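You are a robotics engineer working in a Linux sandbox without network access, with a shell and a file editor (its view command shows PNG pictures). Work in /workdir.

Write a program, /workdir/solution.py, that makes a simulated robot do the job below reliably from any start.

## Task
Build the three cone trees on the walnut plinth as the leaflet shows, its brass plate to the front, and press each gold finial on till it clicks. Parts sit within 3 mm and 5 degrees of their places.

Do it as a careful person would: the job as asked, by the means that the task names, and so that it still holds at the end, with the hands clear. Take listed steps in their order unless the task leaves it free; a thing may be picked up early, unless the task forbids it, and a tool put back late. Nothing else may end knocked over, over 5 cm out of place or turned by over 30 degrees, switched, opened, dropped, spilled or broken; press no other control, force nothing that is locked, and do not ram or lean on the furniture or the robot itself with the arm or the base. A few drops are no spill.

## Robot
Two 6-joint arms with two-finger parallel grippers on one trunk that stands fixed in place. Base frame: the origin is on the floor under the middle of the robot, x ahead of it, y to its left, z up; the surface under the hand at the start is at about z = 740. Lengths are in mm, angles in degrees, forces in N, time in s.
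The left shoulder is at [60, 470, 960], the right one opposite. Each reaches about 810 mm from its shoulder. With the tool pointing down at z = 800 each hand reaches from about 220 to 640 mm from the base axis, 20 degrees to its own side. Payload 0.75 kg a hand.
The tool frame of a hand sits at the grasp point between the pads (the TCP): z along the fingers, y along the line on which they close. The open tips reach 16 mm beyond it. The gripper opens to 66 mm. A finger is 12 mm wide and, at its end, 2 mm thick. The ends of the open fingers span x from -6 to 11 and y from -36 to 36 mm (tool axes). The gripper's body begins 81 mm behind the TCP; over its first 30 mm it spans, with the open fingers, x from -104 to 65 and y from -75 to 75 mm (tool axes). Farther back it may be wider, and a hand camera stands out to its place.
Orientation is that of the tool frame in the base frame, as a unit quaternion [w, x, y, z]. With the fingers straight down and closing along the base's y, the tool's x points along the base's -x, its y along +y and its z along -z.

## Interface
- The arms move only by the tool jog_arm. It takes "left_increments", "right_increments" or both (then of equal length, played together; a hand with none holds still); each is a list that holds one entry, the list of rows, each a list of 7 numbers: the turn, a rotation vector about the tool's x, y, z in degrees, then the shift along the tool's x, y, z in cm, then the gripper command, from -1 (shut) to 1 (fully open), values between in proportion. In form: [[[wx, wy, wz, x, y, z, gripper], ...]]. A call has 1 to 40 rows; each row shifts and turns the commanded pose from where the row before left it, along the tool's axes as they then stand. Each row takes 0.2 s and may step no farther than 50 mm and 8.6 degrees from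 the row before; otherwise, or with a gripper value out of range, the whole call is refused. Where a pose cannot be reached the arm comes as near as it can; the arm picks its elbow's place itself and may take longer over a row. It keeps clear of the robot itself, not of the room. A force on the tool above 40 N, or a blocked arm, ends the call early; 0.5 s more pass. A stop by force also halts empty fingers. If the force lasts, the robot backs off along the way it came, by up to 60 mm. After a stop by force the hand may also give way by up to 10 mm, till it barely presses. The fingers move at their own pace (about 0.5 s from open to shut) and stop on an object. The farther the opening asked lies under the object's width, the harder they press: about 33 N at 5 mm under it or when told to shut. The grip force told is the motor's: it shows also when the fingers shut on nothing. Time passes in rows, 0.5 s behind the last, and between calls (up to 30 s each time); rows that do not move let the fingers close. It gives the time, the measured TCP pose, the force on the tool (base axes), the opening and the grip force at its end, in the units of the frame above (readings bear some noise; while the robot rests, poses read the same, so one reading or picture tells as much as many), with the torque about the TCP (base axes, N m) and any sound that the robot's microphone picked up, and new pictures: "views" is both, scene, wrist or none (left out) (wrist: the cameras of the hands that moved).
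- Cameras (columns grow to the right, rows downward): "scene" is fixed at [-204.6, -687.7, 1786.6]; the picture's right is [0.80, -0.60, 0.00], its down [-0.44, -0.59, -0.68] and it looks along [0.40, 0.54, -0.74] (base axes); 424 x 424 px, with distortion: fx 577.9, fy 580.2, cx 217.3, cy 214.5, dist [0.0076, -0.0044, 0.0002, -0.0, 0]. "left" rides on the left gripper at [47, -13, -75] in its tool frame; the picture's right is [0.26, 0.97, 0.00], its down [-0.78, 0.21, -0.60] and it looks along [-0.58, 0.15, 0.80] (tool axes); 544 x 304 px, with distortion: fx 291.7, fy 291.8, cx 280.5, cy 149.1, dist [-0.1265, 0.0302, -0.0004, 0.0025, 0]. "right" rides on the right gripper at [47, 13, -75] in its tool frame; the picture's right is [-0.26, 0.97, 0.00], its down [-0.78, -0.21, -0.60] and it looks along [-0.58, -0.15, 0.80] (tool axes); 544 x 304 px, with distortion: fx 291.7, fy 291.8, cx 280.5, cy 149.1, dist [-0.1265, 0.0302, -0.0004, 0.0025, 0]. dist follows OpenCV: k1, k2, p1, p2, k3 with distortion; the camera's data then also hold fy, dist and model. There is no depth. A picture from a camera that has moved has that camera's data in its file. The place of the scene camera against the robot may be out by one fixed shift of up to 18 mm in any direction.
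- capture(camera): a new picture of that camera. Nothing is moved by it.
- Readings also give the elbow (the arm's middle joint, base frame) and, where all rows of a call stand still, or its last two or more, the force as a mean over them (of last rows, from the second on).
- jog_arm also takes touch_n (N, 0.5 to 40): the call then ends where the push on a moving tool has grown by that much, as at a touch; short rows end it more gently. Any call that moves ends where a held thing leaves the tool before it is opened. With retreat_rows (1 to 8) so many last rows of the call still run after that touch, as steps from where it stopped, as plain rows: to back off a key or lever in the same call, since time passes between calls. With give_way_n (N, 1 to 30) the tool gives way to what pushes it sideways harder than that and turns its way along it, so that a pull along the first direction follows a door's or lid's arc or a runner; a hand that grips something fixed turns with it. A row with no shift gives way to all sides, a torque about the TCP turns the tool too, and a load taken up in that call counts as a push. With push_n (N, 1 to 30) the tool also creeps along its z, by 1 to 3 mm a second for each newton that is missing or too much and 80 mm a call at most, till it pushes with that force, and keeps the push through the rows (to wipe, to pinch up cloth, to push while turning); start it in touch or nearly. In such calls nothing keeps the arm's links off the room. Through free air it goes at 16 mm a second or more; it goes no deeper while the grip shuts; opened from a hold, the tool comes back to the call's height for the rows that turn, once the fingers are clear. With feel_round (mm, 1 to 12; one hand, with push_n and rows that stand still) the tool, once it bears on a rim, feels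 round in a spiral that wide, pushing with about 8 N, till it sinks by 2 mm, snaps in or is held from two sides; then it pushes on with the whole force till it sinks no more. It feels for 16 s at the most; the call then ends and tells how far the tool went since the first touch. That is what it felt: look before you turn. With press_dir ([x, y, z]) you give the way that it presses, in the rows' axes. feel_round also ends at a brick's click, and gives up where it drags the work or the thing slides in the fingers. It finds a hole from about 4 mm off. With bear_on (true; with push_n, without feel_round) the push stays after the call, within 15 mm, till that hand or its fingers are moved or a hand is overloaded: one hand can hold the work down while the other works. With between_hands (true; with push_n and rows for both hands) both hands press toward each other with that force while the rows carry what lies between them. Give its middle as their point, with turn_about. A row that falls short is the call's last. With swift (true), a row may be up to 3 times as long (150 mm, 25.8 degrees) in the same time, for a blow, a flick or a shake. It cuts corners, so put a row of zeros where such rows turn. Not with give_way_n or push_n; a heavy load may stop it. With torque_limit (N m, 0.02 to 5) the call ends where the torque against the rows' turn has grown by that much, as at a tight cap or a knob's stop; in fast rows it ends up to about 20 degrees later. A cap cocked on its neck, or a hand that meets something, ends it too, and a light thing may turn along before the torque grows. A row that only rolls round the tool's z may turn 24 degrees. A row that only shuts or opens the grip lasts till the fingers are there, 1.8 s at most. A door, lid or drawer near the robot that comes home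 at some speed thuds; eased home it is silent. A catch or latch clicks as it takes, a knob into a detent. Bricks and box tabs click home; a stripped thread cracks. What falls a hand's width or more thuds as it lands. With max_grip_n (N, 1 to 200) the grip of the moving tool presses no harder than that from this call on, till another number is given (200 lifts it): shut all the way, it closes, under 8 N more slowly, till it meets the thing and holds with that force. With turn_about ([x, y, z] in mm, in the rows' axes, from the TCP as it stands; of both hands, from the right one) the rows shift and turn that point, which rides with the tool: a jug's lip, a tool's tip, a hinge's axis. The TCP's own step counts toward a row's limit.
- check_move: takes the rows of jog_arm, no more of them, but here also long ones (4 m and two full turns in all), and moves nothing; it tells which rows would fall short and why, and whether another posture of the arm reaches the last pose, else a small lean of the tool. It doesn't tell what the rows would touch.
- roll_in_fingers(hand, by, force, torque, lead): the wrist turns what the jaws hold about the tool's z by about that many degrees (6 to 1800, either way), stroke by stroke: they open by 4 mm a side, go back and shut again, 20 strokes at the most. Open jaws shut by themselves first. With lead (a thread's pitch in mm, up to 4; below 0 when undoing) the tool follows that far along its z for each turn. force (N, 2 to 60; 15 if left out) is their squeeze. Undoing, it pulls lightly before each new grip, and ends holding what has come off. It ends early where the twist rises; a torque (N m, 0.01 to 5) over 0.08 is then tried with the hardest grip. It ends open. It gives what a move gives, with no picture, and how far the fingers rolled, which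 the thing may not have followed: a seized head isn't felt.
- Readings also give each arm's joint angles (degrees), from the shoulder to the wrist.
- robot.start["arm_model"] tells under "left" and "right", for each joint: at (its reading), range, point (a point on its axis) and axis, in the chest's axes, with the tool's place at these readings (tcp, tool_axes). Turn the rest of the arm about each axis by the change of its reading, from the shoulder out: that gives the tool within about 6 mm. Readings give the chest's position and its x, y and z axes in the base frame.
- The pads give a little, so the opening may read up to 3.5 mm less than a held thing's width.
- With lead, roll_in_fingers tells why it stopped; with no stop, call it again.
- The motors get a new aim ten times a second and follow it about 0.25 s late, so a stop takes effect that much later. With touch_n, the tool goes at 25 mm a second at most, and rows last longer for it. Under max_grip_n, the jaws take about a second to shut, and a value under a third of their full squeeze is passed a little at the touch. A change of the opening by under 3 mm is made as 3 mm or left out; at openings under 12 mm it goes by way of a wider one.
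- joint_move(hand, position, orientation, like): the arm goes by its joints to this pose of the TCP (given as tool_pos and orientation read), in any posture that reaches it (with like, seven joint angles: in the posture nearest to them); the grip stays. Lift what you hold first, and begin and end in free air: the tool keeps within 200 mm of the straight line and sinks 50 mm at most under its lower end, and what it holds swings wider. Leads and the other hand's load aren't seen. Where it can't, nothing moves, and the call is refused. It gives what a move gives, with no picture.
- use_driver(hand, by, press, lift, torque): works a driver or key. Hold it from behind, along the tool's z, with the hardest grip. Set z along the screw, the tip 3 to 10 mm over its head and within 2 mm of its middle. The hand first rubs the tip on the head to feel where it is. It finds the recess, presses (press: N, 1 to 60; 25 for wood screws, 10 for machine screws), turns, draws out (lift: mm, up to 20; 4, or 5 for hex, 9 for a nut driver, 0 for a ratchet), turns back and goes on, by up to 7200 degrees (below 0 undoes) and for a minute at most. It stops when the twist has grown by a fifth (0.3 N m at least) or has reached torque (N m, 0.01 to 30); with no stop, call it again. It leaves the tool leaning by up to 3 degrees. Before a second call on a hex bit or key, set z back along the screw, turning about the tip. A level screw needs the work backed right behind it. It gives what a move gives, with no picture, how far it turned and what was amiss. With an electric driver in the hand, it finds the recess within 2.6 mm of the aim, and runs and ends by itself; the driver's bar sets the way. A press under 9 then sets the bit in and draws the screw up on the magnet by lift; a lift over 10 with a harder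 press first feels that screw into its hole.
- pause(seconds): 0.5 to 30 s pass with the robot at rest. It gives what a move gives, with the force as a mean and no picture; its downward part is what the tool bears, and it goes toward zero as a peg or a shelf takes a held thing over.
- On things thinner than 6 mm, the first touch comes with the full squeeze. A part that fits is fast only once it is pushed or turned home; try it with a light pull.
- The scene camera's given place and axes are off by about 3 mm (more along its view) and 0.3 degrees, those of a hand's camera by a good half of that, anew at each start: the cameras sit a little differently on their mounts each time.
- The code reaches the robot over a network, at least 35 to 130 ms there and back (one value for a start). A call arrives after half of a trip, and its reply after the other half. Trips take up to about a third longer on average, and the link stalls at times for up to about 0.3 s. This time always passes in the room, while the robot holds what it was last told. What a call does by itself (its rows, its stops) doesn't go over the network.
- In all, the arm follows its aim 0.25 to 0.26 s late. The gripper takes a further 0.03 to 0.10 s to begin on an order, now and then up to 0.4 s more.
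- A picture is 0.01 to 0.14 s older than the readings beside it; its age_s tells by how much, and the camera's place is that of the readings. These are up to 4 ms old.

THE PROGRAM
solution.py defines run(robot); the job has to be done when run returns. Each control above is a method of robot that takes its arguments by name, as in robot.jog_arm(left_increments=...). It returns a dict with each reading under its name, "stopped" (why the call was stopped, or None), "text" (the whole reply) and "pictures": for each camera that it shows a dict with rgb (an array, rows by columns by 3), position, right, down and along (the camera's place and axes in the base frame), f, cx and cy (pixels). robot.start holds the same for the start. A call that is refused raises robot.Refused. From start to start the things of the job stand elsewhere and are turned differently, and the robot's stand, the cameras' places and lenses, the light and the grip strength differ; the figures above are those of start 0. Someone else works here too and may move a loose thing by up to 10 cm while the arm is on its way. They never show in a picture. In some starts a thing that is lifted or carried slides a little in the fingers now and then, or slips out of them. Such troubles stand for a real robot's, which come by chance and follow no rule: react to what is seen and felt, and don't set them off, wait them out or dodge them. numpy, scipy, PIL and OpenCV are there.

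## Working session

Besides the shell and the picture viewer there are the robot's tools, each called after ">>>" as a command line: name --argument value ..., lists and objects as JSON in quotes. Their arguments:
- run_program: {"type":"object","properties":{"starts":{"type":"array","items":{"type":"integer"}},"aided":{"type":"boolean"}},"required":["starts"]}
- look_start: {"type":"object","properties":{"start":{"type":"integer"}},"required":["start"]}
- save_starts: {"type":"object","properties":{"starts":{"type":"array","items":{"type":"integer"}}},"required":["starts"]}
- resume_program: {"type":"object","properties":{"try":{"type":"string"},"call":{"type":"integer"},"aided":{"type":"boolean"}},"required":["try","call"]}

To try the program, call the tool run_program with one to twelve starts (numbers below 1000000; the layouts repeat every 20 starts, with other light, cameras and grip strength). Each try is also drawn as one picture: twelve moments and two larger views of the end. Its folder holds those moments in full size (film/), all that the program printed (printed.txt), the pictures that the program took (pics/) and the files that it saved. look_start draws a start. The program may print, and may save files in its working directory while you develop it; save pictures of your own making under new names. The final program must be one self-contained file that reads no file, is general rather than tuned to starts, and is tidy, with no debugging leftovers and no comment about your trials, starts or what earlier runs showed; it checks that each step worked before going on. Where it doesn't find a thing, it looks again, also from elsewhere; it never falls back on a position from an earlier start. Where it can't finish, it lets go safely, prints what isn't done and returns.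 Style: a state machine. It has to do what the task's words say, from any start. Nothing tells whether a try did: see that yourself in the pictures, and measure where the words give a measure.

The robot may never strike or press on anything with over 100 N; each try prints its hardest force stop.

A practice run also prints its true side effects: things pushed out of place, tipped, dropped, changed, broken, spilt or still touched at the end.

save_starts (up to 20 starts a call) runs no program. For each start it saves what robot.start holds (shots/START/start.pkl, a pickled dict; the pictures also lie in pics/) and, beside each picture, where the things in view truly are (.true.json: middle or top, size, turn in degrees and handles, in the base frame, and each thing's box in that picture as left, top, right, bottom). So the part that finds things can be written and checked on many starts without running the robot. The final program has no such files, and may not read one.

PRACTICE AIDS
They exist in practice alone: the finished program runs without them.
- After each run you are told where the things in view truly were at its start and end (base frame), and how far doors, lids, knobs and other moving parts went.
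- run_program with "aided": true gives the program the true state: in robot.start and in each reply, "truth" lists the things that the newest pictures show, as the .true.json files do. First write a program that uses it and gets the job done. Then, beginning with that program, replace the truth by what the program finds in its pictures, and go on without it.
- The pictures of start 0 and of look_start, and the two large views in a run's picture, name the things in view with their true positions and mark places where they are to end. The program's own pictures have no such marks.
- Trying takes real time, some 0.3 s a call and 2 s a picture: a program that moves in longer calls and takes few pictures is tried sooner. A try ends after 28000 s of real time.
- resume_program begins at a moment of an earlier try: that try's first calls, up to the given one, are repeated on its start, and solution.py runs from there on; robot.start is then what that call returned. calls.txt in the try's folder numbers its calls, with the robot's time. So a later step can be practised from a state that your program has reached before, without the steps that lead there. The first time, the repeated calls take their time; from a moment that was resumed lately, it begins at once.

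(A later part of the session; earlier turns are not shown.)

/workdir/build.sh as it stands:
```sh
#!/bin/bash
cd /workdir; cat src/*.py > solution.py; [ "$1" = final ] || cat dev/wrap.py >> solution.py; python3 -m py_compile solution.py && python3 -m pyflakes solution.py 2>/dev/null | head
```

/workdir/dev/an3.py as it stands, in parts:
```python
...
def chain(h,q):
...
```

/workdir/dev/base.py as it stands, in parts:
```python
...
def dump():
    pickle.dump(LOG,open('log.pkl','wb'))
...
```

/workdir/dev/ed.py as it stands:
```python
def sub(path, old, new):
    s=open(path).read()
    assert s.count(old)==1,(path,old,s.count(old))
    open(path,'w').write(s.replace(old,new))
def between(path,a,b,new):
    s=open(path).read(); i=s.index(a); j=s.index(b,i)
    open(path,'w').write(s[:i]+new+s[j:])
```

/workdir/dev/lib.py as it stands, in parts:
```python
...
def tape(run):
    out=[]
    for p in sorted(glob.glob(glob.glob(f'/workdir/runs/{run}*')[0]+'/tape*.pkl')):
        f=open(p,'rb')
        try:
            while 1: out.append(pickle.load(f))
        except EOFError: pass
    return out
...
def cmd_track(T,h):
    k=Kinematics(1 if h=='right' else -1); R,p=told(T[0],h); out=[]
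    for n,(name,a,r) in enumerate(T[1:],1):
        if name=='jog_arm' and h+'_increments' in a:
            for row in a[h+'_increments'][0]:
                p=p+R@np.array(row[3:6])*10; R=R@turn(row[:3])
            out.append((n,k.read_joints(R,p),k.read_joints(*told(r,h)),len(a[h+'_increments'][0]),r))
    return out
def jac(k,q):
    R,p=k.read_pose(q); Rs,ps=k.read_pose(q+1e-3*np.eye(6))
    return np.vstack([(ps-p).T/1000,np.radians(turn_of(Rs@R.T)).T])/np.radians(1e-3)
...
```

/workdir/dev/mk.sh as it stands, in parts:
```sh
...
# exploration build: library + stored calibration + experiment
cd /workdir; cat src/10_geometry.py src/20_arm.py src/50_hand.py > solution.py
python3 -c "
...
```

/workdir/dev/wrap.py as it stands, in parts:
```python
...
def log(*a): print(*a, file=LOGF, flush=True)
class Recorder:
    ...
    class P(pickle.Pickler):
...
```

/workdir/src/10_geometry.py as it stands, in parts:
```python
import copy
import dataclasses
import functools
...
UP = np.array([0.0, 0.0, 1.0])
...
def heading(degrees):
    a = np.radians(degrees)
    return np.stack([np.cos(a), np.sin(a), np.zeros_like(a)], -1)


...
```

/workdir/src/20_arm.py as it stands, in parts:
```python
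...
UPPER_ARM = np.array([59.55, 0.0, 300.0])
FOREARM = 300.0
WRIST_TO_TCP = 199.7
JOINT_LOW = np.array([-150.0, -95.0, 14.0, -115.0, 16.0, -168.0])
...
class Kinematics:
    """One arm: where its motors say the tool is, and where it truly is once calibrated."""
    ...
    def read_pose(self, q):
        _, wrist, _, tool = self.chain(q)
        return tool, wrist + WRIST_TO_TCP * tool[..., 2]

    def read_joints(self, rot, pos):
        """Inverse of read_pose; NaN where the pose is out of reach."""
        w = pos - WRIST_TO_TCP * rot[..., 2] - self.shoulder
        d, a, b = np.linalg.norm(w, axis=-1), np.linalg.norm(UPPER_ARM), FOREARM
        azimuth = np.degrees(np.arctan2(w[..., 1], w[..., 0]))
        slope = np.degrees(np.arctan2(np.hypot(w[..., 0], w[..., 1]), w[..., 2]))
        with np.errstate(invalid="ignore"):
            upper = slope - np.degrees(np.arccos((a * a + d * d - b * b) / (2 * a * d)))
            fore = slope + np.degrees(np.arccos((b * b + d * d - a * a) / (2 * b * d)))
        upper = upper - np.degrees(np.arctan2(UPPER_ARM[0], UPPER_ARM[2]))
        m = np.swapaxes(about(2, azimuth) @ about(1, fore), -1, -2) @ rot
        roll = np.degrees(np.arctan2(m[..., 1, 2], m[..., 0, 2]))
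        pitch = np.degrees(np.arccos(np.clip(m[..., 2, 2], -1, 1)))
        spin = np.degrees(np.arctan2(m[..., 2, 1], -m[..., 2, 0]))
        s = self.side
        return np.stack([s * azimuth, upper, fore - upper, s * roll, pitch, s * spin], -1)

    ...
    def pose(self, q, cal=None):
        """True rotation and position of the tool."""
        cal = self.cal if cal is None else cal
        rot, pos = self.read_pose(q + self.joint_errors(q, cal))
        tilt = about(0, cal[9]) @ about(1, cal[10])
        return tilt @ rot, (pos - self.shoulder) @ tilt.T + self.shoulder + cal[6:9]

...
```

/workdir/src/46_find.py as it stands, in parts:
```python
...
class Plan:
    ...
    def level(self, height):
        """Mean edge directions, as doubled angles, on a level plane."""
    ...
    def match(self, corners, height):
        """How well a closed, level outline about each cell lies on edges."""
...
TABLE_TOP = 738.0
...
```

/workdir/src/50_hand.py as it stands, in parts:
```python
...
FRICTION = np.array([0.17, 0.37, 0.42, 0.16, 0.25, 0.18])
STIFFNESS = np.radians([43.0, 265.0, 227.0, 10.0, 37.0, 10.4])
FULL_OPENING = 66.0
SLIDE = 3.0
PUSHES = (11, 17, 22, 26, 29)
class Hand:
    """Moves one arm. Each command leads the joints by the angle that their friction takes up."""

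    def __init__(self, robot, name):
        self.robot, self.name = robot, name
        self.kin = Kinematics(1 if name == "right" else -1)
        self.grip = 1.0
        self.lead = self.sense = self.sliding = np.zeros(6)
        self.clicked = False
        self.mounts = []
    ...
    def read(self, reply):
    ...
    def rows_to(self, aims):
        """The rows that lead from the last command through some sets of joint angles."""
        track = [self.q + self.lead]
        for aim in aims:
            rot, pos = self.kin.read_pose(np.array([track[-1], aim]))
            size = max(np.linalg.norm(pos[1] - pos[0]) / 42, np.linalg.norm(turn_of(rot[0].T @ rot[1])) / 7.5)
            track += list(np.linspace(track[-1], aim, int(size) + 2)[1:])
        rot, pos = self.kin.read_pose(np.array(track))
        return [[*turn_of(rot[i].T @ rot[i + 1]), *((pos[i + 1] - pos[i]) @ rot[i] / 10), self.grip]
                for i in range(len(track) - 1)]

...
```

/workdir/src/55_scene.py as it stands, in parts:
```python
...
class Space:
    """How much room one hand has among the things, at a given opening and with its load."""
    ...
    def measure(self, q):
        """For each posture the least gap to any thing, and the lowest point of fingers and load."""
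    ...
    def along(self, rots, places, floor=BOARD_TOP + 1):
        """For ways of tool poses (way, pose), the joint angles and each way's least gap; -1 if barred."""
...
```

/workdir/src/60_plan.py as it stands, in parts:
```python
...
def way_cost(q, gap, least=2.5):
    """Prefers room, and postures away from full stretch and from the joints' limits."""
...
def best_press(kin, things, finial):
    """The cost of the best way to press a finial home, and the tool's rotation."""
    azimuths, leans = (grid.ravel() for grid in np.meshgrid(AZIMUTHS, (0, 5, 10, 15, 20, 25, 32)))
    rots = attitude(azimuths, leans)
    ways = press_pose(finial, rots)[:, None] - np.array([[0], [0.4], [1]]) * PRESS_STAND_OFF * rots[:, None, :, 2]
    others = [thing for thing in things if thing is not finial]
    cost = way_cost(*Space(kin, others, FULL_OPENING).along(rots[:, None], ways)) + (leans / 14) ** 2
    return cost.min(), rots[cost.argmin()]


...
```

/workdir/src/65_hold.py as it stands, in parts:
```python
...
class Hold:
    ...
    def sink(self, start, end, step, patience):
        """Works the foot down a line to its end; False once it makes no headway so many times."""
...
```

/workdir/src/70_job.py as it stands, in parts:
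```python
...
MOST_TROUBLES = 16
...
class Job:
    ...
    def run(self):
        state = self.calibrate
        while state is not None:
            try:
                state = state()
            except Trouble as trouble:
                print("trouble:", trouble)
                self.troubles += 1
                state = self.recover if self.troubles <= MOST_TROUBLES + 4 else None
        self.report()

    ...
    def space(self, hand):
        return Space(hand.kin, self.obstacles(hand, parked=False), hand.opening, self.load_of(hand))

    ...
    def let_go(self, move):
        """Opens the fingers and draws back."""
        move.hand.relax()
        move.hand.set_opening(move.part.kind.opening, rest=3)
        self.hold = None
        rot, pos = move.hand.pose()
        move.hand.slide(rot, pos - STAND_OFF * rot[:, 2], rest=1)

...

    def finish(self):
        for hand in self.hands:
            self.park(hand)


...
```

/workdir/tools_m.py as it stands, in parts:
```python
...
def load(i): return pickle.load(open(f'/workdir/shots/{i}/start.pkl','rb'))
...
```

View /workdir/tmp/a.png

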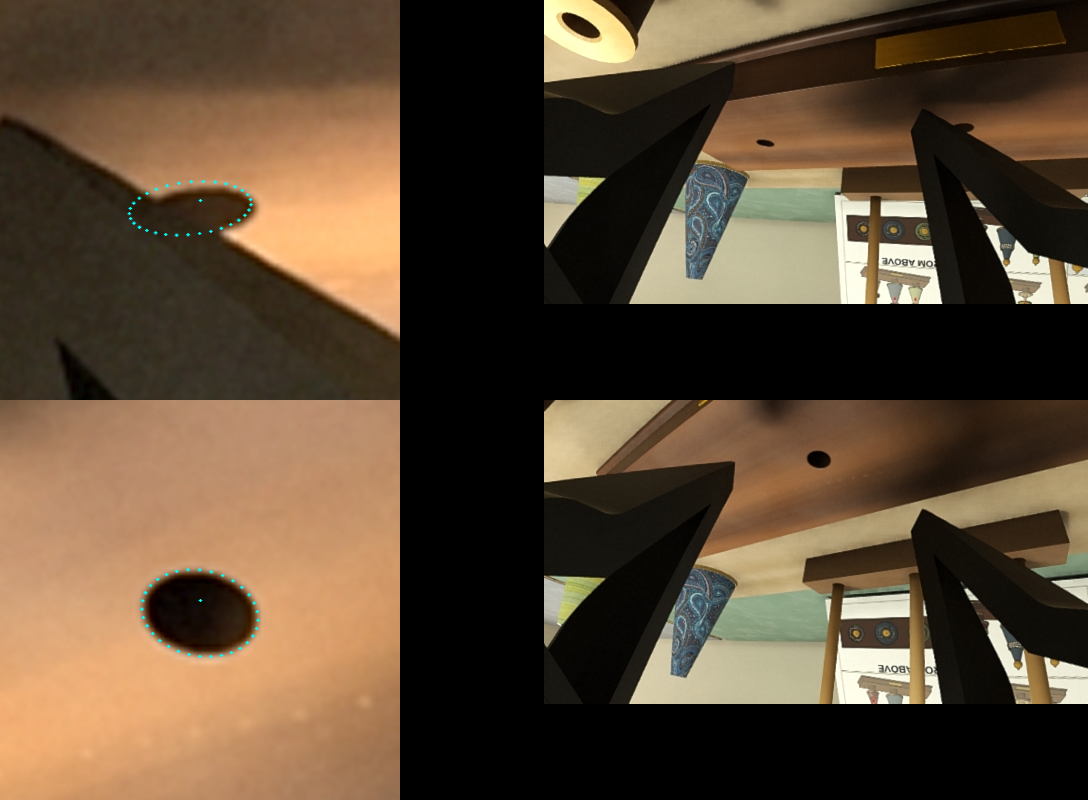

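```bash
cd /workdir && for f in runs/02[68]*/log.txt runs/031*/log.txt runs/038*/log.txt; do grep -A2 "\] mate" $f | grep -A1 "go " | awk -v f=$f '/ go /{s=$0; sub(/.*miss \[/,"",s); sub(/\]/,"",s); split(s,a," "); if (a[3]<-15.2) {print f, $0; getline; print}}'; done | cut -c1-170; cat > dev/t64.py <<'E'
# travel misses in joint space
exec(open('/workdir/dev/rp.py').read())
import sys
rows=[]
for run in sys.argv[1:]:
    T=tape(run)
    for h in ('left','right'):
        k=Kinematics(1 if h=='right' else -1); prev=None
        for n,c,q,m,r in cmd_track(T,h):
            if r['stopped']: break
            rows.append((run,h,n,m,c,q))
pickle.dump(rows,open('tmp/lags.pkl','wb')); print(len(rows))
E
python dev/t64.py 031_start100 031_start107 031_start108 031_start109 031_start111 031_start113 031_start114 028_start102 028_start104
```

```text
runs/026_start52/log.txt       go right 2 [ 77.4  45.2  58.4 -57.6  61.5  81.8] miss [ -2.9  -1.5 -16.6]
   held 865 [-1.1  0.8 10.5] lean 53.9 side 0.2 sup 0.59 open 21.0 mid [349.8  96.  940.2] T[353.0, 93.0, 939.0] 3
runs/026_start70/log.txt       go right 2 [61.  49.  33.2  1.3 53.5 -4.2] miss [ -1.5   0.4 -15.4]
   held 710 [ 3.2 -0.1  8.8] lean 44.7 side -0.2 sup 0.57 open 29.2 mid [401.4 145.1 976. ] T[403.0, 140.0, 975.0] 2
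runs/026_start70/log.txt       go right 2 [61.9 48.  47.2 -5.1 41.2  5.2] miss [  1.2  -2.6 -15.8]
   held 957 [2.5 0.3 9.3] lean 45.0 side -0.1 sup 0.53 open 22.0 mid [404.8 141.  941.5] T[406.0, 38.0, 948.0] 0
runs/026_start76/log.txt       go left 2 [61.1 40.2 58.3 -0.5 57.8 -6.9] miss [  5.4   1.2 -17.4]
   held 758 [2.1 0.  9.3] lean 25.2 side -0.1 sup 0.81 open 49.4 mid [364.5 -64.6 912.9] T[363.0, -67.0, 914.0] 2
runs/026_start76/log.txt       go right 2 [60.2 39.4 50.5 -2.1 74.9  0.1] miss [  0.8  -0.2 -15.5]
   held 904 [4.1 0.3 8.7] lean 18.3 side 0.0 sup 0.69 open 21.8 mid [355.2  40.3 960. ] T[440.0, -347.0, 757.0] 90
runs/028_start104/log.txt       go left 2 [58.2 44.2 50.8 -1.4 59.1 -2.1] miss [  0.3   3.  -15.3]
   held 672 [3.  0.4 8.8] lean 25.1 side 0.4 sup 0.67 open 49.8 mid [401.8 -59.4 916. ] T[405.0, -63.0, 917.0] 1
runs/028_start116/log.txt       go left 2 [62.2 46.  46.9 -3.7 70.3  0.5] miss [  1.3   4.9 -19.9]
   held 632 [3.4 0.2 8.7] lean 17.3 side -0.2 sup 0.79 open 49.9 mid [360.3 -62.2 909. ] T[358.0, -64.0, 910.0] 2
runs/031_start107/log.txt       go right 2 [ 68.6  51.1  46.  -22.   35.   28.6] miss [ -1.1   0.5 -16.4]
   held 844 [ 3.4 -0.2 10.4] lean 54.5 side -0.0 sup 0.58 open 21.2 mid [362.6 197.1 939.8] T[355.0, 196.0, 939.0] 3
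runs/031_start108/log.txt       go left 2 [65.  60.6 22.3 -5.8 75.5 -0.8] miss [  0.9   0.4 -27.5]
   held 766 [2.5 0.4 8. ] lean 24.3 side 0.1 sup 0.68 open 50.5 mid [ 354.7 -121.6  903.1] T[357.0, -117.0, 903.0] 2
runs/031_start114/log.txt       go left 2 [62.  52.3 34.7  2.4 69.4 -1.9] miss [  0.    1.8 -15.5]
   held 769 [ 3.4 -0.2  9. ] lean 25.2 side -0.3 sup 0.70 open 49.1 mid [ 358.8 -114.   915.9] T[357.0, -117.0, 915.0] 1
7114
```

```bash
cd /workdir && cat > dev/t65.py <<'E'
exec(open('/workdir/dev/rp.py').read())
np.set_printoptions(precision=3,suppress=True,linewidth=200)
rows=pickle.load(open('tmp/lags.pkl','rb'))
K={h:Kinematics(1 if h=='right' else -1) for h in ('left','right')}
def feats(k,q):
    e,w,fore,tool=k.chain(q); rad=heading(k.side*q[0]); t=w+200*tool[:,2]
    return np.array([(e-k.shoulder)@rad,(w-e)@rad,(t-w)@rad])/100
def fr(k,q): return FRICTION+np.array([0,0.00163*np.linalg.norm((k.chain(q)[1]-k.shoulder)[:2]),0,0,0,0])
D=[]
for a,b,c in zip(rows,rows[1:],rows[2:]):
    if a[:2]==c[:2] and c[3]>=6 and b[3]>=3:
        k=K[a[1]]; D.append((a[0],a[1],(c[4]-c[5])-(b[4]-b[5]),feats(k,c[5])-feats(k,b[5]),c[5],b[5]))
Y=np.array([d[2] for d in D]); X=np.array([d[3] for d in D]); ok=~np.isnan(Y).any(1); print(len(D),ok.sum())
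for j in range(6):
    co=np.linalg.lstsq(X[ok],Y[ok,j],rcond=None)[0]; print(j,co,Y[ok,j].std(),(Y[ok,j]-X[ok]@co).std())
for key in sorted({d[:2] for d in D}):
    m=ok&np.array([d[:2]==key for d in D]); print(key,*[np.linalg.lstsq(X[m],Y[m,j],rcond=None)[0] for j in (1,2,4)])
E
python dev/t65.py
```

```text
1889 1889
0 [-0.215  0.217 -0.033] 0.39595275930406365 0.30315351404106505
1 [ 0.191  0.734 -0.169] 1.404109698975714 1.374908021374837
2 [-0.068 -0.307  0.186] 0.6551172931097092 0.6442581617316158
3 [0.283 0.501 0.144] 0.6010870600629077 0.45880440326906247
4 [-0.131  0.159 -0.366] 0.48252101262839475 0.4053918080919609
5 [-0.252 -0.2   -0.095] 0.5952101132832514 0.5095140762948754
('028_start102', 'left') [ 0.285  0.712 -0.557] [ 0.007 -0.379  0.109] [-0.207 -0.077 -0.019]
('028_start102', 'right') [ 0.326  0.429 -0.663] [-0.103 -0.339  0.242] [-0.096  0.083 -0.327]
('028_start104', 'left') [ 0.083  0.797 -0.444] [-0.096 -0.388  0.235] [-0.08   0.244 -0.247]
('028_start104', 'right') [-0.053  0.457  0.143] [-0.079  0.263  0.92 ] [-0.091 -0.167 -0.528]
('031_start100', 'left') [ 0.247  0.55  -0.096] [-0.105 -0.589  0.255] [-0.074  0.241 -0.427]
('031_start100', 'right') [ 0.104  1.107 -0.464] [ 0.041 -0.266  0.297] [-0.128  0.125 -0.362]
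('031_start107', 'left') [ 0.077  0.78  -0.335] [-0.127 -0.222  0.235] [-0.081  0.113 -0.399]
('031_start107', 'right') [ 0.229  0.561 -0.136] [-0.009 -0.235  0.037] [-0.222 -0.014 -0.368]
('031_start108', 'left') [ 0.214  1.183 -0.137] [-0.142 -0.772  0.293] [-0.088  0.517 -0.517]
('031_start108', 'right') [ 0.207  0.741 -0.196] [-0.146 -0.34   0.099] [-0.156  0.334 -0.35 ]
('031_start109', 'left') [0.302 1.084 0.041] [-0.174 -0.327  0.068] [-0.112  0.26  -0.417]
('031_start109', 'right') [0.312 3.058 0.113] [-0.237 -2.776 -0.027] [-0.049  0.511 -0.469]
('031_start111', 'left') [ 0.2    0.726 -0.023] [-0.158 -0.607  0.198] [-0.144  0.304 -0.489]
('031_start111', 'right') [ 0.246  0.792 -0.079] [-0.06  -0.393 -0.018] [-0.206  0.126 -0.198]
('031_start113', 'left') [0.112 0.248 0.275] [0.097 0.072 0.34 ] [-0.195  0.032 -0.527]
('031_start113', 'right') [ 0.186  0.654 -0.2  ] [-0.06  -0.446  0.156] [-0.148  0.054 -0.234]
('031_start114', 'left') [0.062 0.504 0.038] [ 0.032 -0.148  0.234] [-0.19  -0.048 -0.377]
('031_start114', 'right') [ 0.35   1.285 -0.15 ] [-0.121 -0.304  0.144] [-0.066  0.269 -0.399]
```

```bash
cd /workdir && cat > dev/t65.py <<'E'
exec(open('/workdir/dev/rp.py').read())
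import re
np.set_printoptions(precision=3,suppress=True,linewidth=200)
rows=pickle.load(open('tmp/lags.pkl','rb'))
K={h:Kinematics(1 if h=='right' else -1) for h in ('left','right')}
def feats(k,q):
    e,w,fore,tool=k.chain(q); rad=heading(k.side*q[0]); t=w+200*tool[:,2]
    return np.array([(e-k.shoulder)@rad,(w-e)@rad,(t-w)@rad])/100
D=[]
for key in sorted({r[:2] for r in rows}):
    R=[r for r in rows if r[:2]==key]; Q=np.array([r[5] for r in R]); k=K[key[1]]
    for l in open(f'runs/{key[0]}/log.txt'):
        m=re.match(r'\s+go %s \d+ \[(.*)\] miss \[(.*)\]'%key[1],l)
        if not m: continue
        q=np.array(m[1].split(),float); i=np.abs(Q-q).max(1).argmin()
        if i<2 or np.abs(Q[i]-q).max()>.06 or R[i-1][3]==40: continue
        D.append((key,R[i][2],Q[i-1],Q[i],np.array(m[2].split(),float),feats(k,Q[i])-feats(k,Q[i-1]),jac(k,Q[i])[:3]*1000*np.pi/180,R[i][3]))
Y=np.array([d[4] for d in D]); print(len(D),Y.std(0),np.abs(Y).max(0))
def design(d):
    f,J=d[5],d[6]; return -np.column_stack([J[:,1]*f[0],J[:,1]*f[1],J[:,1]*f[2],J[:,2]*f[1],J[:,2]*f[2],J[:,4]*f[2]])
X=np.array([design(d) for d in D]); co=np.linalg.lstsq(X.reshape(-1,6),Y.ravel(),rcond=None)[0]; E=Y-X@co
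print(co,E.std(0),np.abs(E).max(0))
for key in sorted({d[0] for d in D}):
    m=np.array([d[0]==key for d in D]); P=(X@co)[m].ravel(); print(key,'scale %.2f'%(P@Y[m].ravel()/(P@P)),E[m].std(0))
for i in np.argsort(-np.abs(E).max(1))[:12]: print(D[i][:2],D[i][2].round(),D[i][3].round(),Y[i],E[i].round(1),D[i][7])
E
python dev/t65.py
```

```text
1427 [1.45  1.784 3.791] [ 6.6  8.1 27.5]
[-0.307 -0.194 -0.636 -0.13   0.903 -1.153] [1.508 1.725 2.093] [ 5.91   9.47  15.666]
('028_start102', 'left') scale 1.05 [1.792 1.567 1.743]
('028_start102', 'right') scale 0.92 [1.965 2.131 2.133]
('028_start104', 'left') scale 1.12 [1.725 2.577 2.645]
('028_start104', 'right') scale 0.93 [1.599 2.293 1.797]
('031_start100', 'left') scale 0.97 [1.5   1.407 2.042]
('031_start100', 'right') scale 0.89 [1.553 1.239 1.759]
('031_start107', 'left') scale 0.89 [1.752 1.888 2.388]
('031_start107', 'right') scale 1.07 [1.604 1.864 2.038]
('031_start108', 'left') scale 1.16 [1.585 1.589 2.546]
('031_start108', 'right') scale 1.06 [1.41  1.787 1.972]
('031_start109', 'left') scale 0.80 [1.34  1.914 2.189]
('031_start109', 'right') scale 1.01 [1.519 1.468 1.601]
('031_start111', 'left') scale 1.10 [1.442 1.563 2.023]
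('031_start111', 'right') scale 1.11 [1.23  1.541 1.826]
('031_start113', 'left') scale 0.98 [1.395 1.621 1.991]
('031_start113', 'right') scale 1.09 [1.263 1.574 1.862]
('031_start114', 'left') scale 1.10 [1.24  1.624 1.831]
('031_start114', 'right') scale 0.78 [1.498 1.597 2.206]
(('031_start108', 'left'), 765) [ 15.  12. 131. -25.  40. 115.] [65. 61. 22. -6. 75. -1.] [  0.9   0.4 -27.5] [  1.9  -1.9 -15.7] 28
(('031_start107', 'left'), 720) [-12.  14. 126.  -3.  39.  88.] [ 45.  17.  86.  17.  69. -46.] [ -5.    3.1 -14.8] [ -4.6   2.8 -11.9] 33
(('031_start111', 'left'), 742) [ -6.  23. 112. -16.  37.  81.] [ 56.  30.  77.   7.  51. -11.] [  0.4   1.6 -14.8] [  0.8   1.2 -11. ] 28
(('031_start111', 'left'), 732) [58. 30. 73.  1. 55.  5.] [ -4.  20. 114. -12.  39.  81.] [-1.3 -5.9 -7. ] [-2.3 -5.7 -9.9] 26
(('031_start108', 'right'), 142) [ -1. -26. 114.  -0.  91.  -0.] [ 62.  51.  54.   4.  65. -26.] [ -1.4  -6.4 -21.2] [-0.1 -4.1 -9.7] 27
(('028_start104', 'right'), 782) [ 69.  39.  68. -16.  42.  23.] [ -2.  17. 132.  57.  45.  70.] [1.2 7.2 4.3] [0.7 9.5 1.6] 38
(('028_start102', 'right'), 785) [ 55.  30.  73.   9.  52. -18.] [-27.  24. 128.  39.  66.  26.] [ 3.   7.3 -2.4] [ 4.5  8.5 -2.4] 33
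(('031_start114', 'right'), 882) [  -2.   19.  127.   26.   66. -158.] [  -2.   19.  127.   26.   66. -158.] [-0.1  8.1 -3.3] [-0.1  8.1 -3.3] 2
(('031_start109', 'left'), 762) [ -9.  31.  97.  14.  37. -36.] [55. 40. 56. -2. 67.  3.] [ -1.5   1.3 -11. ] [-1.2  0.9 -8.1] 25
(('031_start109', 'left'), 788) [38. 17. 88. -1. 69. 14.] [-13.  17. 116.  13.  41. -57.] [ 0.5 -7.9 -3. ] [-0.5 -8.1 -4.3] 23
(('031_start113', 'right'), 766) [ 63.  40.  56.  11.  44. -20.] [-4. 43. 90. 37. 80. 37.] [-1.1  6.9 -5.8] [-1.4  7.8 -6.6] 31
(('031_start109', 'left'), 752) [57. 41. 58. -0. 75.  2.] [-10.  27. 102.  17.  37. -39.] [-0.2 -7.8 -5. ] [-1.6 -7.8 -7.2] 27
```

```bash
cd /workdir && python - <<'E'
s=open('dev/t65.py').read()
i=s.index('def design'); j=s.index('X=np.array([design')
s=s[:i]+'''def tw(k,q,p):
    e,w,fore,tool=k.chain(q); f=feats(k,q); ax=np.cross(UP,heading(k.side*q[0])); m=np.cross(tool@[-.16,0,.72],-UP)
    a=np.cross(ax,p-k.shoulder); b=np.cross(ax,p-e); c=np.cross(fore[:,1],p-w)*(fore[:,1]@m); d=np.cross(fore[:,2],p-w)*(fore[:,2]@m)
    return np.column_stack([a,a*f[0],a*f[1],a*f[2],b,b*f[1],b*f[2],c,d])[:,USE]*np.pi/180
USE=eval(sys.argv[1])
def design(d):
    k=K[d[0][1]]; p=k.read_pose(d[3])[1]; return tw(k,d[2],p)-tw(k,d[3],p)
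'''+s[j:].replace('reshape(-1,6)','reshape(-1,len(USE))').replace('[:12]','[:6]').replace("print(key,'scale %.2f'%(P@Y[m].ravel()/(P@P)),E[m].std(0))","print('%.2f'%(P@Y[m].ravel()/(P@P)),end=' ')")
open('dev/t65.py','w').write(s)
E
for u in "[0,1,2,3,4,5,6,7,8]" "[1,2,3,5,6,7,8]" "[1,2,5]" "[0]" "[0,4]" "[0,1,2]"; do echo $u; python dev/t65.py $u | tail -n +2; done
```

```text
[0,1,2,3,4,5,6,7,8]
[-0.289 -0.348 -0.164 -0.084  0.05  -0.135  0.015 -0.248 -0.591] [1.142 1.061 1.369] [ 6.172  8.097 11.777]
0.90 0.91 1.08 0.87 1.00 0.94 0.98 1.01 1.14 1.09 0.92 1.01 1.08 1.07 1.00 1.01 1.09 0.85 (('031_start108', 'left'), 765) [ 15.  12. 131. -25.  40. 115.] [65. 61. 22. -6. 75. -1.] [  0.9   0.4 -27.5] [  1.1  -1.8 -11.8] 28
(('031_start114', 'right'), 882) [  -2.   19.  127.   26.   66. -158.] [  -2.   19.  127.   26.   66. -158.] [-0.1  8.1 -3.3] [-0.1  8.1 -3.3] 2
(('031_start107', 'left'), 859) [41. 14. 94.  4. 74. -4.] [41. 14. 94.  4. 74. -4.] [-0.  -1.3 -6.2] [ 0.  -1.3 -6.2] 2
(('031_start100', 'left'), 716) [ 26.   9. 140. -26.  49. 144.] [ 61.  45.  49.   9.  57. -13.] [ -6.6   0.8 -11.9] [-6.2 -0.8  2.5] 33
(('031_start107', 'left'), 720) [-12.  14. 126.  -3.  39.  88.] [ 45.  17.  86.  17.  69. -46.] [ -5.    3.1 -14.8] [-4.6  1.5 -5.8] 33
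(('031_start108', 'right'), 142) [ -1. -26. 114.  -0.  91.  -0.] [ 62.  51.  54.   4.  65. -26.] [ -1.4  -6.4 -21.2] [-3.  -1.1 -5.6] 27
[1,2,3,5,6,7,8]
[-0.356 -0.24  -0.075 -0.12   0.019 -0.279 -0.585] [1.145 1.065 1.376] [ 6.248  8.097 11.298]
0.91 0.92 1.08 0.87 0.99 0.94 0.97 1.02 1.14 1.09 0.92 1.02 1.08 1.07 1.00 1.02 1.08 0.85 (('031_start108', 'left'), 765) [ 15.  12. 131. -25.  40. 115.] [65. 61. 22. -6. 75. -1.] [  0.9   0.4 -27.5] [  1.1  -1.8 -11.3] 28
(('031_start114', 'right'), 882) [  -2.   19.  127.   26.   66. -158.] [  -2.   19.  127.   26.   66. -158.] [-0.1  8.1 -3.3] [-0.1  8.1 -3.3] 2
(('031_start100', 'left'), 716) [ 26.   9. 140. -26.  49. 144.] [ 61.  45.  49.   9.  57. -13.] [ -6.6   0.8 -11.9] [-6.2 -0.8  3.2] 33
(('031_start107', 'left'), 859) [41. 14. 94.  4. 74. -4.] [41. 14. 94.  4. 74. -4.] [-0.  -1.3 -6.2] [ 0.  -1.3 -6.2] 2
(('031_start108', 'right'), 142) [ -1. -26. 114.  -0.  91.  -0.] [ 62.  51.  54.   4.  65. -26.] [ -1.4  -6.4 -21.2] [-2.9 -1.2 -5.8] 27
(('031_start107', 'left'), 720) [-12.  14. 126.  -3.  39.  88.] [ 45.  17.  86.  17.  69. -46.] [ -5.    3.1 -14.8] [-4.7  1.4 -5.8] 33
[1,2,5]
[-0.354 -0.268 -0.124] [1.2   1.095 1.427] [ 6.89   8.098 12.293]
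0.91 0.90 1.05 0.87 1.03 0.94 0.97 1.02 1.12 1.10 0.90 1.05 1.09 1.08 1.00 1.06 1.11 0.83 (('031_start108', 'left'), 765) [ 15.  12. 131. -25.  40. 115.] [65. 61. 22. -6. 75. -1.] [  0.9   0.4 -27.5] [ -0.1  -1.4 -12.3] 28
(('031_start114', 'right'), 882) [  -2.   19.  127.   26.   66. -158.] [  -2.   19.  127.   26.   66. -158.] [-0.1  8.1 -3.3] [-0.1  8.1 -3.3] 2
(('031_start100', 'left'), 716) [ 26.   9. 140. -26.  49. 144.] [ 61.  45.  49.   9.  57. -13.] [ -6.6   0.8 -11.9] [-6.9 -0.4  1.5] 33
(('031_start107', 'left'), 859) [41. 14. 94.  4. 74. -4.] [41. 14. 94.  4. 74. -4.] [-0.  -1.3 -6.2] [ 0.  -1.3 -6.2] 2
(('031_start107', 'left'), 720) [-12.  14. 126.  -3.  39.  88.] [ 45.  17.  86.  17.  69. -46.] [ -5.    3.1 -14.8] [-4.9  1.9 -5.9] 33
(('031_start108', 'right'), 142) [ -1. -26. 114.  -0.  91.  -0.] [ 62.  51.  54.   4.  65. -26.] [ -1.4  -6.4 -21.2] [-2.7 -1.4 -5.7] 27
[0]
[-2.014] [1.566 1.314 2.391] [ 7.014  8.097 19.76 ]
0.97 0.94 1.19 1.00 1.06 0.86 0.99 0.99 1.09 1.04 0.93 1.09 1.00 1.03 0.99 0.99 0.98 0.91 (('031_start108', 'left'), 765) [ 15.  12. 131. -25.  40. 115.] [65. 61. 22. -6. 75. -1.] [  0.9   0.4 -27.5] [ -0.1  -0.8 -19.8] 28
(('031_start114', 'left'), 768) [ 36.   7. 142. -25.  49. 138.] [62. 52. 35.  2. 69. -2.] [  0.    1.8 -15.5] [ -0.4   1.5 -13. ] 28
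(('031_start111', 'left'), 693) [ 49.   2. 113. -10.  54.  48.] [64. 46. 61.  5. 40. -3.] [ -2.8   2.8 -11.7] [ -3.5   2.3 -10.8] 19
(('031_start108', 'right'), 142) [ -1. -26. 114.  -0.  91.  -0.] [ 62.  51.  54.   4.  65. -26.] [ -1.4  -6.4 -21.2] [-3.8 -2.3 -9.3] 27
(('028_start104', 'left'), 593) [ -2. -27. 114.   0.  90.  -3.] [ 48.  32.  64.   9.  70. -37.] [  0.4   1.8 -16.8] [ 0.4  1.9 -9. ] 20
(('031_start107', 'right'), 889) [ 56.  24. 118. -20.  70. 155.] [61. 35. 61.  1. 51.  2.] [ 1.4 -0.1 -8.8] [ 1.4 -0.1 -8.7] 31
[0,4]
[-2.091  0.124] [1.633 1.437 2.236] [ 7.238  8.097 19.567]
0.97 0.94 1.20 1.01 1.06 0.86 0.98 0.98 1.12 1.05 0.93 1.08 1.01 1.02 0.98 0.99 0.99 0.90 (('031_start108', 'left'), 765) [ 15.  12. 131. -25.  40. 115.] [65. 61. 22. -6. 75. -1.] [  0.9   0.4 -27.5] [  0.4  -0.7 -19.6] 28
(('031_start114', 'left'), 768) [ 36.   7. 142. -25.  49. 138.] [62. 52. 35.  2. 69. -2.] [  0.    1.8 -15.5] [  0.    1.4 -12.7] 28
(('031_start111', 'left'), 693) [ 49.   2. 113. -10.  54.  48.] [64. 46. 61.  5. 40. -3.] [ -2.8   2.8 -11.7] [ -3.2   2.2 -10.4] 19
(('031_start108', 'right'), 142) [ -1. -26. 114.  -0.  91.  -0.] [ 62.  51.  54.   4.  65. -26.] [ -1.4  -6.4 -21.2] [-3.2 -2.7 -8.8] 27
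(('031_start107', 'right'), 889) [ 56.  24. 118. -20.  70. 155.] [61. 35. 61.  1. 51.  2.] [ 1.4 -0.1 -8.8] [ 1.5 -0.1 -8.6] 31
(('028_start104', 'left'), 593) [ -2. -27. 114.   0.  90.  -3.] [ 48.  32.  64.   9.  70. -37.] [  0.4   1.8 -16.8] [ 0.7  2.3 -8.6] 20
[0,1,2]
[-0.355 -0.261 -0.318] [1.355 1.246 1.443] [ 6.634  8.098 13.294]
0.92 0.90 1.07 0.89 1.03 0.92 0.96 1.00 1.16 1.09 0.90 1.04 1.09 1.05 0.98 1.05 1.11 0.82 (('031_start108', 'left'), 765) [ 15.  12. 131. -25.  40. 115.] [65. 61. 22. -6. 75. -1.] [  0.9   0.4 -27.5] [  0.6  -1.  -13.3] 28
(('031_start114', 'right'), 882) [  -2.   19.  127.   26.   66. -158.] [  -2.   19.  127.   26.   66. -158.] [-0.1  8.1 -3.3] [-0.1  8.1 -3.3] 2
(('031_start100', 'left'), 716) [ 26.   9. 140. -26.  49. 144.] [ 61.  45.  49.   9.  57. -13.] [ -6.6   0.8 -11.9] [-6.6  0.2  0.4] 33
(('031_start107', 'left'), 859) [41. 14. 94.  4. 74. -4.] [41. 14. 94.  4. 74. -4.] [-0.  -1.3 -6.2] [ 0.  -1.3 -6.2] 2
(('031_start107', 'left'), 720) [-12.  14. 126.  -3.  39.  88.] [ 45.  17.  86.  17.  69. -46.] [ -5.    3.1 -14.8] [-5.   3.4 -5.9] 33
(('031_start107', 'right'), 843) [14. 45. 77. 23. 90. 51.] [ 69.  51.  46. -22.  35.  29.] [ -1.1   0.5 -16.4] [-1.5  1.  -5.6] 26
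```

```bash
cd /workdir && cat > /tmp/e.py <<'E'
exec(open('/workdir/dev/ed.py').read())
J='src/70_job.py'; H='src/50_hand.py'
sub(H,'''FULL_OPENING = 66.0
''','''# How far the joints give under the arm's weight when the upper arm, and when the forearm, is level.
DROOP = np.array([[0, 1.08, 0, 0, 0, 0], [0, 0.80, 0.37, 0, 0, 0]])
FULL_OPENING = 66.0
''')
sub(H,'''        rot, pos = self.kin.read_pose(np.array(track))
''','''        track = np.array(track)
        slopes = np.column_stack([track[:, 1] + UPPER_BEND, track[:, 1] + track[:, 2]])
        rot, pos = self.kin.read_pose(track - np.sin(np.radians(slopes)) @ DROOP)
''')
sub(H,"Each command leads the joints by the angle that their friction takes up.","Each command leads the joints by the angles that weight and friction take up.")
A='src/20_arm.py'
sub(A,'''FOREARM = 300.0
''','''UPPER_BEND = np.degrees(np.arctan2(UPPER_ARM[0], UPPER_ARM[2]))
FOREARM = 300.0
''')
sub(A,"upper = upper - np.degrees(np.arctan2(UPPER_ARM[0], UPPER_ARM[2]))","upper = upper - UPPER_BEND")
sub(J,"state = self.recover if self.troubles <= MOST_TROUBLES + 4 else None","state = self.recover if self.troubles <= MOST_TROUBLES + 4 else self.abandon if self.hold else None")
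sub(J,'''    def finish(self):
''','''    def abandon(self):
        """Lowers a part that could not be put anywhere till it bears on something, and lets it go there."""
        hold, hand = self.hold, self.hold.hand
        height = self.space(hand).measure(hand.q[None])[1][0] - TABLE_TOP
        self.hold, hold.rot, foot = None, hand.pose()[0], hold.pose().foot
        with contextlib.suppress(Trouble):
            hold.sink(foot, foot - height * UP, 8, 2)
        self.let_go(self.move)
        return self.finish

    def finish(self):
''')
sub('src/10_geometry.py','import copy\n','import contextlib\nimport copy\n')
E
python /tmp/e.py
grep -hE "== .*press|SEE" runs/037_*/log.txt | cut -c1-170
```

```text
   == left press finial [350.6  96.8 912.6] tilt 1 -> 2 None lean 1 q [ 51.5  25.7  78.1   2.9  75.5 -38.5]
   SEE toolx [-0.  1. -0.] hole [350.5  96.6 774.4]
   SEE 0 892 [('rod', [353.0, 95.0, 838.0], 0, -67.0), ('finial', [353.0, 95.0, 929.0], 0, -110.0)]
   == right press finial [352.3  -8.7 935.3] tilt 0 -> 1 None lean 5 q [57.  37.3 54.   1.2 83.5  2.4]
   SEE toolx [-0.6 -0.8 -0.1] hole [351.7  -8.6 774.3]
   SEE 0 1100 [('rod', [356.0, -13.0, 847.0], 3, -123.0), ('finial', [361.0, -16.0, 948.0], 3, 53.0)]
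   SEE 11.0 1103 [('rod', [357.0, -14.0, 847.0], 4, -123.0), ('finial', [363.0, -20.0, 948.0], 6, 55.0)]
   SEE 17.0 1105 [('rod', [357.0, -14.0, 847.0], 4, -123.0), ('finial', [363.0, -20.0, 947.0], 5, 55.0)]
   SEE 0 1107 [('rod', [357.0, -14.0, 848.0], 4, -123.0), ('finial', [362.0, -19.0, 947.0], 4, 55.0)]
   == right press finial [ 351.4 -112.3  894. ] tilt 1 -> 0 None lean 1 q [49.9 24.4 83.9  1.5 71.6 25.2]
   SEE toolx [-0.9 -0.4 -0. ] hole [ 351.4 -113.4  774.3]
   SEE 0 1148 [('rod', [353.0, -115.0, 828.0], 0, -138.0)]
   SEE 11.0 1151 [('rod', [352.0, -115.0, 828.0], 1, -138.0)]
   SEE 0 1153 [('rod', [352.0, -115.0, 828.0], 0, -138.0)]
   == right press finial [405.3 -12.1 894. ] tilt 2 -> 0 None lean 12 q [ 52.8  41.7  55.1  -0.3  74.3 -12.2]
   SEE toolx [-0.5 -0.9 -0.2] hole [406.7 -13.6 774.3]
   SEE 0 190 [('rod', [405.0, -15.0, 828.0], 0, -113.0), ('finial', [405.0, -15.0, 909.0], 0, -85.0)]
   SEE 11.0 193 [('rod', [403.0, -16.0, 828.0], 1, -113.0), ('finial', [402.0, -16.0, 907.0], 1, -85.0)]
   SEE 0 195 [('rod', [403.0, -15.0, 828.0], 1, -113.0), ('finial', [402.0, -15.0, 907.0], 1, -85.0)]
   == left press finial [404.3  92.5 934.5] tilt 1 -> 1 None lean 1 q [47.7 33.3 60.9  0.  85.5 31.1]
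   SEE toolx [-1.   0.3 -0. ] hole [406.1  91.2 774.3]
   SEE 0 237 [('rod', [405.0, 90.0, 848.0], 0, -112.0)]
   SEE 11.0 240 [('rod', [404.0, 90.0, 848.0], 0, -112.0)]
   SEE 0 242 [('rod', [404.0, 89.0, 848.0], 0, -112.0)]
   == left press finial [405.9 196.  913.9] tilt 1 -> 2 None lean 1 q [38.3 19.4 87.6 -0.  72.7 57.7]
   SEE toolx [-1.  -0.3 -0. ] hole [405.7 195.6 774.1]
   SEE 0 305 [('rod', [405.0, 194.0, 838.0], 0, -149.0)]
   SEE 11.0 308 [('rod', [404.0, 194.0, 838.0], 0, -149.0)]
   SEE 0 310 [('rod', [404.0, 194.0, 838.0], 0, -149.0)]
   == right press finial [358.9 -16.  893.4] tilt 1 -> 0 None lean 1 q [56.  42.1 53.   2.1 85.4  4.7]
   SEE toolx [-0.6 -0.8 -0. ] hole [359.  -14.3 773.9]
   SEE 0 189 [('rod', [355.0, -16.0, 828.0], 0, -114.0)]
   SEE 11.0 192 [('rod', [353.0, -14.0, 827.0], 2, -119.0)]
   SEE 17.0 194 [('rod', [353.0, -14.0, 827.0], 2, -119.0)]
   SEE 0 196 [('rod', [353.0, -14.0, 828.0], 2, -119.0)]
   == left press finial [359.4  89.7 934.6] tilt 1 -> 1 None lean 1 q [50.5 26.5 72.4  2.5 82.  57.6]
   SEE toolx [-1.  -0.1 -0. ] hole [358.4  90.4 774.3]
   SEE 0 238 [('rod', [355.0, 89.0, 848.0], 0, -90.0)]
   SEE 11.0 241 [('rod', [356.0, 90.0, 847.0], 1, -90.0)]
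   SEE 17.0 243 [('rod', [356.0, 90.0, 847.0], 1, -90.0)]
   SEE 0 245 [('rod', [356.0, 90.0, 848.0], 1, -90.0)]
   == left press finial [360.1 193.6 915.6] tilt 1 -> 2 None lean 1 q [41.2 12.9 96.9  2.5 71.  54.4]
   SEE toolx [-1.  -0.2 -0. ] hole [358.8 194.9 774.1]
   SEE 0 288 [('rod', [355.0, 194.0, 838.0], 0, 0.0), ('finial', [356.0, 193.0, 929.0], 0, 114.0)]
   SEE 11.0 291 [('rod', [356.0, 194.0, 838.0], 0, 0.0), ('finial', [356.0, 194.0, 927.0], 0, 114.0)]
   SEE 0 293 [('rod', [356.0, 194.0, 838.0], 0, 0.0), ('finial', [356.0, 194.0, 927.0], 0, 114.0)]
   == right press finial [355.9  -9.3 933.7] tilt 2 -> 1 None lean 7 q [57.3 37.9 53.3 -0.2 84.3 -2.3]
   SEE toolx [-0.5 -0.9 -0.1] hole [357.6  -8.1 774.7]
   SEE 0 188 [('rod', [354.0, -12.0, 848.0], 0, -106.0), ('finial', [354.0, -12.0, 949.0], 0, -96.0)]
   SEE 11.0 191 [('rod', [351.0, -9.0, 848.0], 3, -105.0), ('finial', [347.0, -6.0, 948.0], 3, -99.0)]
   SEE 17.0 193 [('rod', [351.0, -10.0, 848.0], 2, -104.0), ('finial', [349.0, -8.0, 947.0], 2, -99.0)]
   SEE 0 195 [('rod', [352.0, -10.0, 848.0], 2, -104.0), ('finial', [349.0, -8.0, 948.0], 2, -99.0)]
   == right press finial [ 355.7 -113.7  893.6] tilt 1 -> 0 None lean 1 q [ 50.4  24.7  83.4  -0.5  72.4 -15.1]
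   SEE toolx [-0.4 -0.9 -0. ] hole [ 357.  -113.7  775. ]
   SEE 0 240 [('rod', [353.0, -117.0, 828.0], 0, -82.0)]
   SEE 11.0 243 [('rod', [356.0, -118.0, 827.0], 3, -81.0)]
   SEE 17.0 245 [('rod', [356.0, -118.0, 827.0], 3, -81.0)]
   SEE 0 247 [('rod', [356.0, -118.0, 827.0], 3, -81.0)]
   == left press finial [355.6  96.7 914.3] tilt 1 -> 2 None lean 1 q [49.8 26.  77.   4.3 77.6 57.5]
   SEE toolx [-1.  -0.2 -0. ] hole [355.5  96.4 774.9]
   SEE 0 288 [('rod', [354.0, 95.0, 838.0], 1, -134.0)]
   SEE 11.0 291 [('rod', [353.0, 94.0, 837.0], 1, -134.0)]
   SEE 0 293 [('rod', [353.0, 94.0, 838.0], 1, -134.0)]
```

```bash
cd /workdir && cat > /tmp/e.py <<'E'
exec(open('/workdir/dev/ed.py').read())
P='src/60_plan.py'
sub(P,'''    cost = way_cost(*Space(kin, others, FULL_OPENING).along(rots[:, None], ways)) + (leans / 14) ** 2
''','''    q, gap = Space(kin, others, FULL_OPENING).along(rots[:, None], ways)
    # The arm is softest sideways, and the slot steadies the rod better if it doesn't run that way.
    sideways = np.maximum(55 - np.abs(np.nan_to_num(q[:, 0, 5])), 0)
    cost = way_cost(q, gap) + (leans / 14) ** 2 + (sideways / 35) ** 2
''')
E
python /tmp/e.py; cat dev/t47.py; python dev/t47.py
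```

```text
exec(open('/workdir/dev/rp.py').read())
S=state('026_start61'); j=Job.__new__(Job); j.__dict__.update(S); j.move=j.hold=None
sc=j.scene; print(sc.holes, sc.leaflet.middle, [len(t) for t in sc.trees])
h0=sc.holes.copy(); l0=sc.leaflet.middle.copy(); r0=sc.rack.middle.copy()
for x in (345,405,465,490):
    for y in (-105,-50,0,50,105):
        d=np.array([x,y,774])-h0[1]; sc.place_plinth(h0+d); sc.leaflet.middle=l0+d; sc.rack.middle=r0+d
        out=[]
        for tree in range(3):
            w=[best_press(h.kin,j.obstacles(h),sc.trees[tree][-1]) for h in j.hands]; k=np.argmin([c for c,_ in w])
            q=j.hands[k].kin.joints(w[k][1],press_pose(sc.trees[tree][-1],w[k][1]))
            out.append('%s c%.1f l%.0f q3 %.0f q4 %.0f'%('LR'[k],w[k][0],angle_between(-w[k][1][:,2],UP),q[2],q[3]))
        print(x,y,out)
[[ 415.7  -212.6   775.31]
 [ 413.49 -109.97  774.65]
 [ 415.07   -3.72  774.47]] [782.3  -87.47 868.37] [6, 6, 6]
345 -105 ['R c0.9 l0 q3 109 q4 4', 'R c1.0 l0 q3 87 q4 4', 'L c1.2 l5 q3 61 q4 1']
345 -50 ['R c0.9 l0 q3 99 q4 4', 'R c1.0 l0 q3 72 q4 4', 'L c1.0 l0 q3 76 q4 -3']
345 0 ['R c0.9 l0 q3 89 q4 4', 'L c1.4 l5 q3 59 q4 1', 'L c1.0 l0 q3 89 q4 -3']
345 50 ['R c0.9 l0 q3 75 q4 4', 'L c1.0 l0 q3 73 q4 -3', 'L c1.0 l0 q3 100 q4 -3']
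345 105 ['L c1.1 l5 q3 63 q4 1', 'L c1.0 l0 q3 88 q4 -3', 'L c1.0 l0 q3 109 q4 -3']
405 -105 ['R c0.9 l0 q3 97 q4 4', 'R c1.0 l0 q3 74 q4 4', 'L c2.4 l15 q3 54 q4 9']
405 -50 ['R c0.9 l0 q3 87 q4 4', 'R c1.4 l5 q3 61 q4 -0', 'L c1.1 l0 q3 62 q4 -3']
405 0 ['R c0.9 l0 q3 76 q4 4', 'L c2.5 l15 q3 54 q4 7', 'L c1.0 l0 q3 77 q4 -3']
405 50 ['R c1.1 l5 q3 64 q4 -0', 'L c1.3 l5 q3 62 q4 1', 'L c1.0 l0 q3 88 q4 -3']
405 105 ['L c2.1 l5 q3 47 q4 1', 'L c1.0 l0 q3 75 q4 -3', 'L c1.0 l0 q3 98 q4 -3']
465 -105 ['R c0.9 l0 q3 83 q4 4', 'R c1.5 l5 q3 60 q4 -0', 'L c3.5 l20 q3 39 q4 10']
465 -50 ['R c0.9 l0 q3 72 q4 4', 'R c2.6 l20 q3 55 q4 -11', 'L c2.3 l10 q3 52 q4 4']
465 0 ['R c1.1 l5 q3 62 q4 -0', 'L c3.7 l20 q3 39 q4 8', 'L c1.2 l5 q3 63 q4 -7']
465 50 ['R c2.3 l15 q3 54 q4 -7', 'L c2.5 l15 q3 53 q4 7', 'L c1.0 l0 q3 73 q4 -3']
465 105 ['L c3.3 l20 q3 41 q4 10', 'L c1.3 l5 q3 62 q4 1', 'L c1.0 l0 q3 84 q4 -3']
490 -105 ['R c0.9 l0 q3 75 q4 4', 'R c2.2 l10 q3 56 q4 -3', 'L c4.8 l25 q3 37 q4 9']
490 -50 ['R c1.0 l0 q3 64 q4 4', 'R c3.0 l20 q3 47 q4 -8', 'L c2.6 l20 q3 52 q4 12']
490 0 ['R c1.6 l5 q3 53 q4 0', 'L c5.1 l25 q3 35 q4 9', 'L c1.6 l5 q3 55 q4 1']
490 50 ['R c2.8 l20 q3 50 q4 -11', 'L c2.8 l20 q3 48 q4 12', 'L c1.0 l0 q3 65 q4 -3']
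490 105 ['L c4.6 l25 q3 40 q4 10', 'L c1.9 l5 q3 54 q4 1', 'L c1.0 l0 q3 77 q4 -3']
```

```bash
cd /workdir && ./build.sh && cp -r src tmp/src_039
```

```text
(no output)
```

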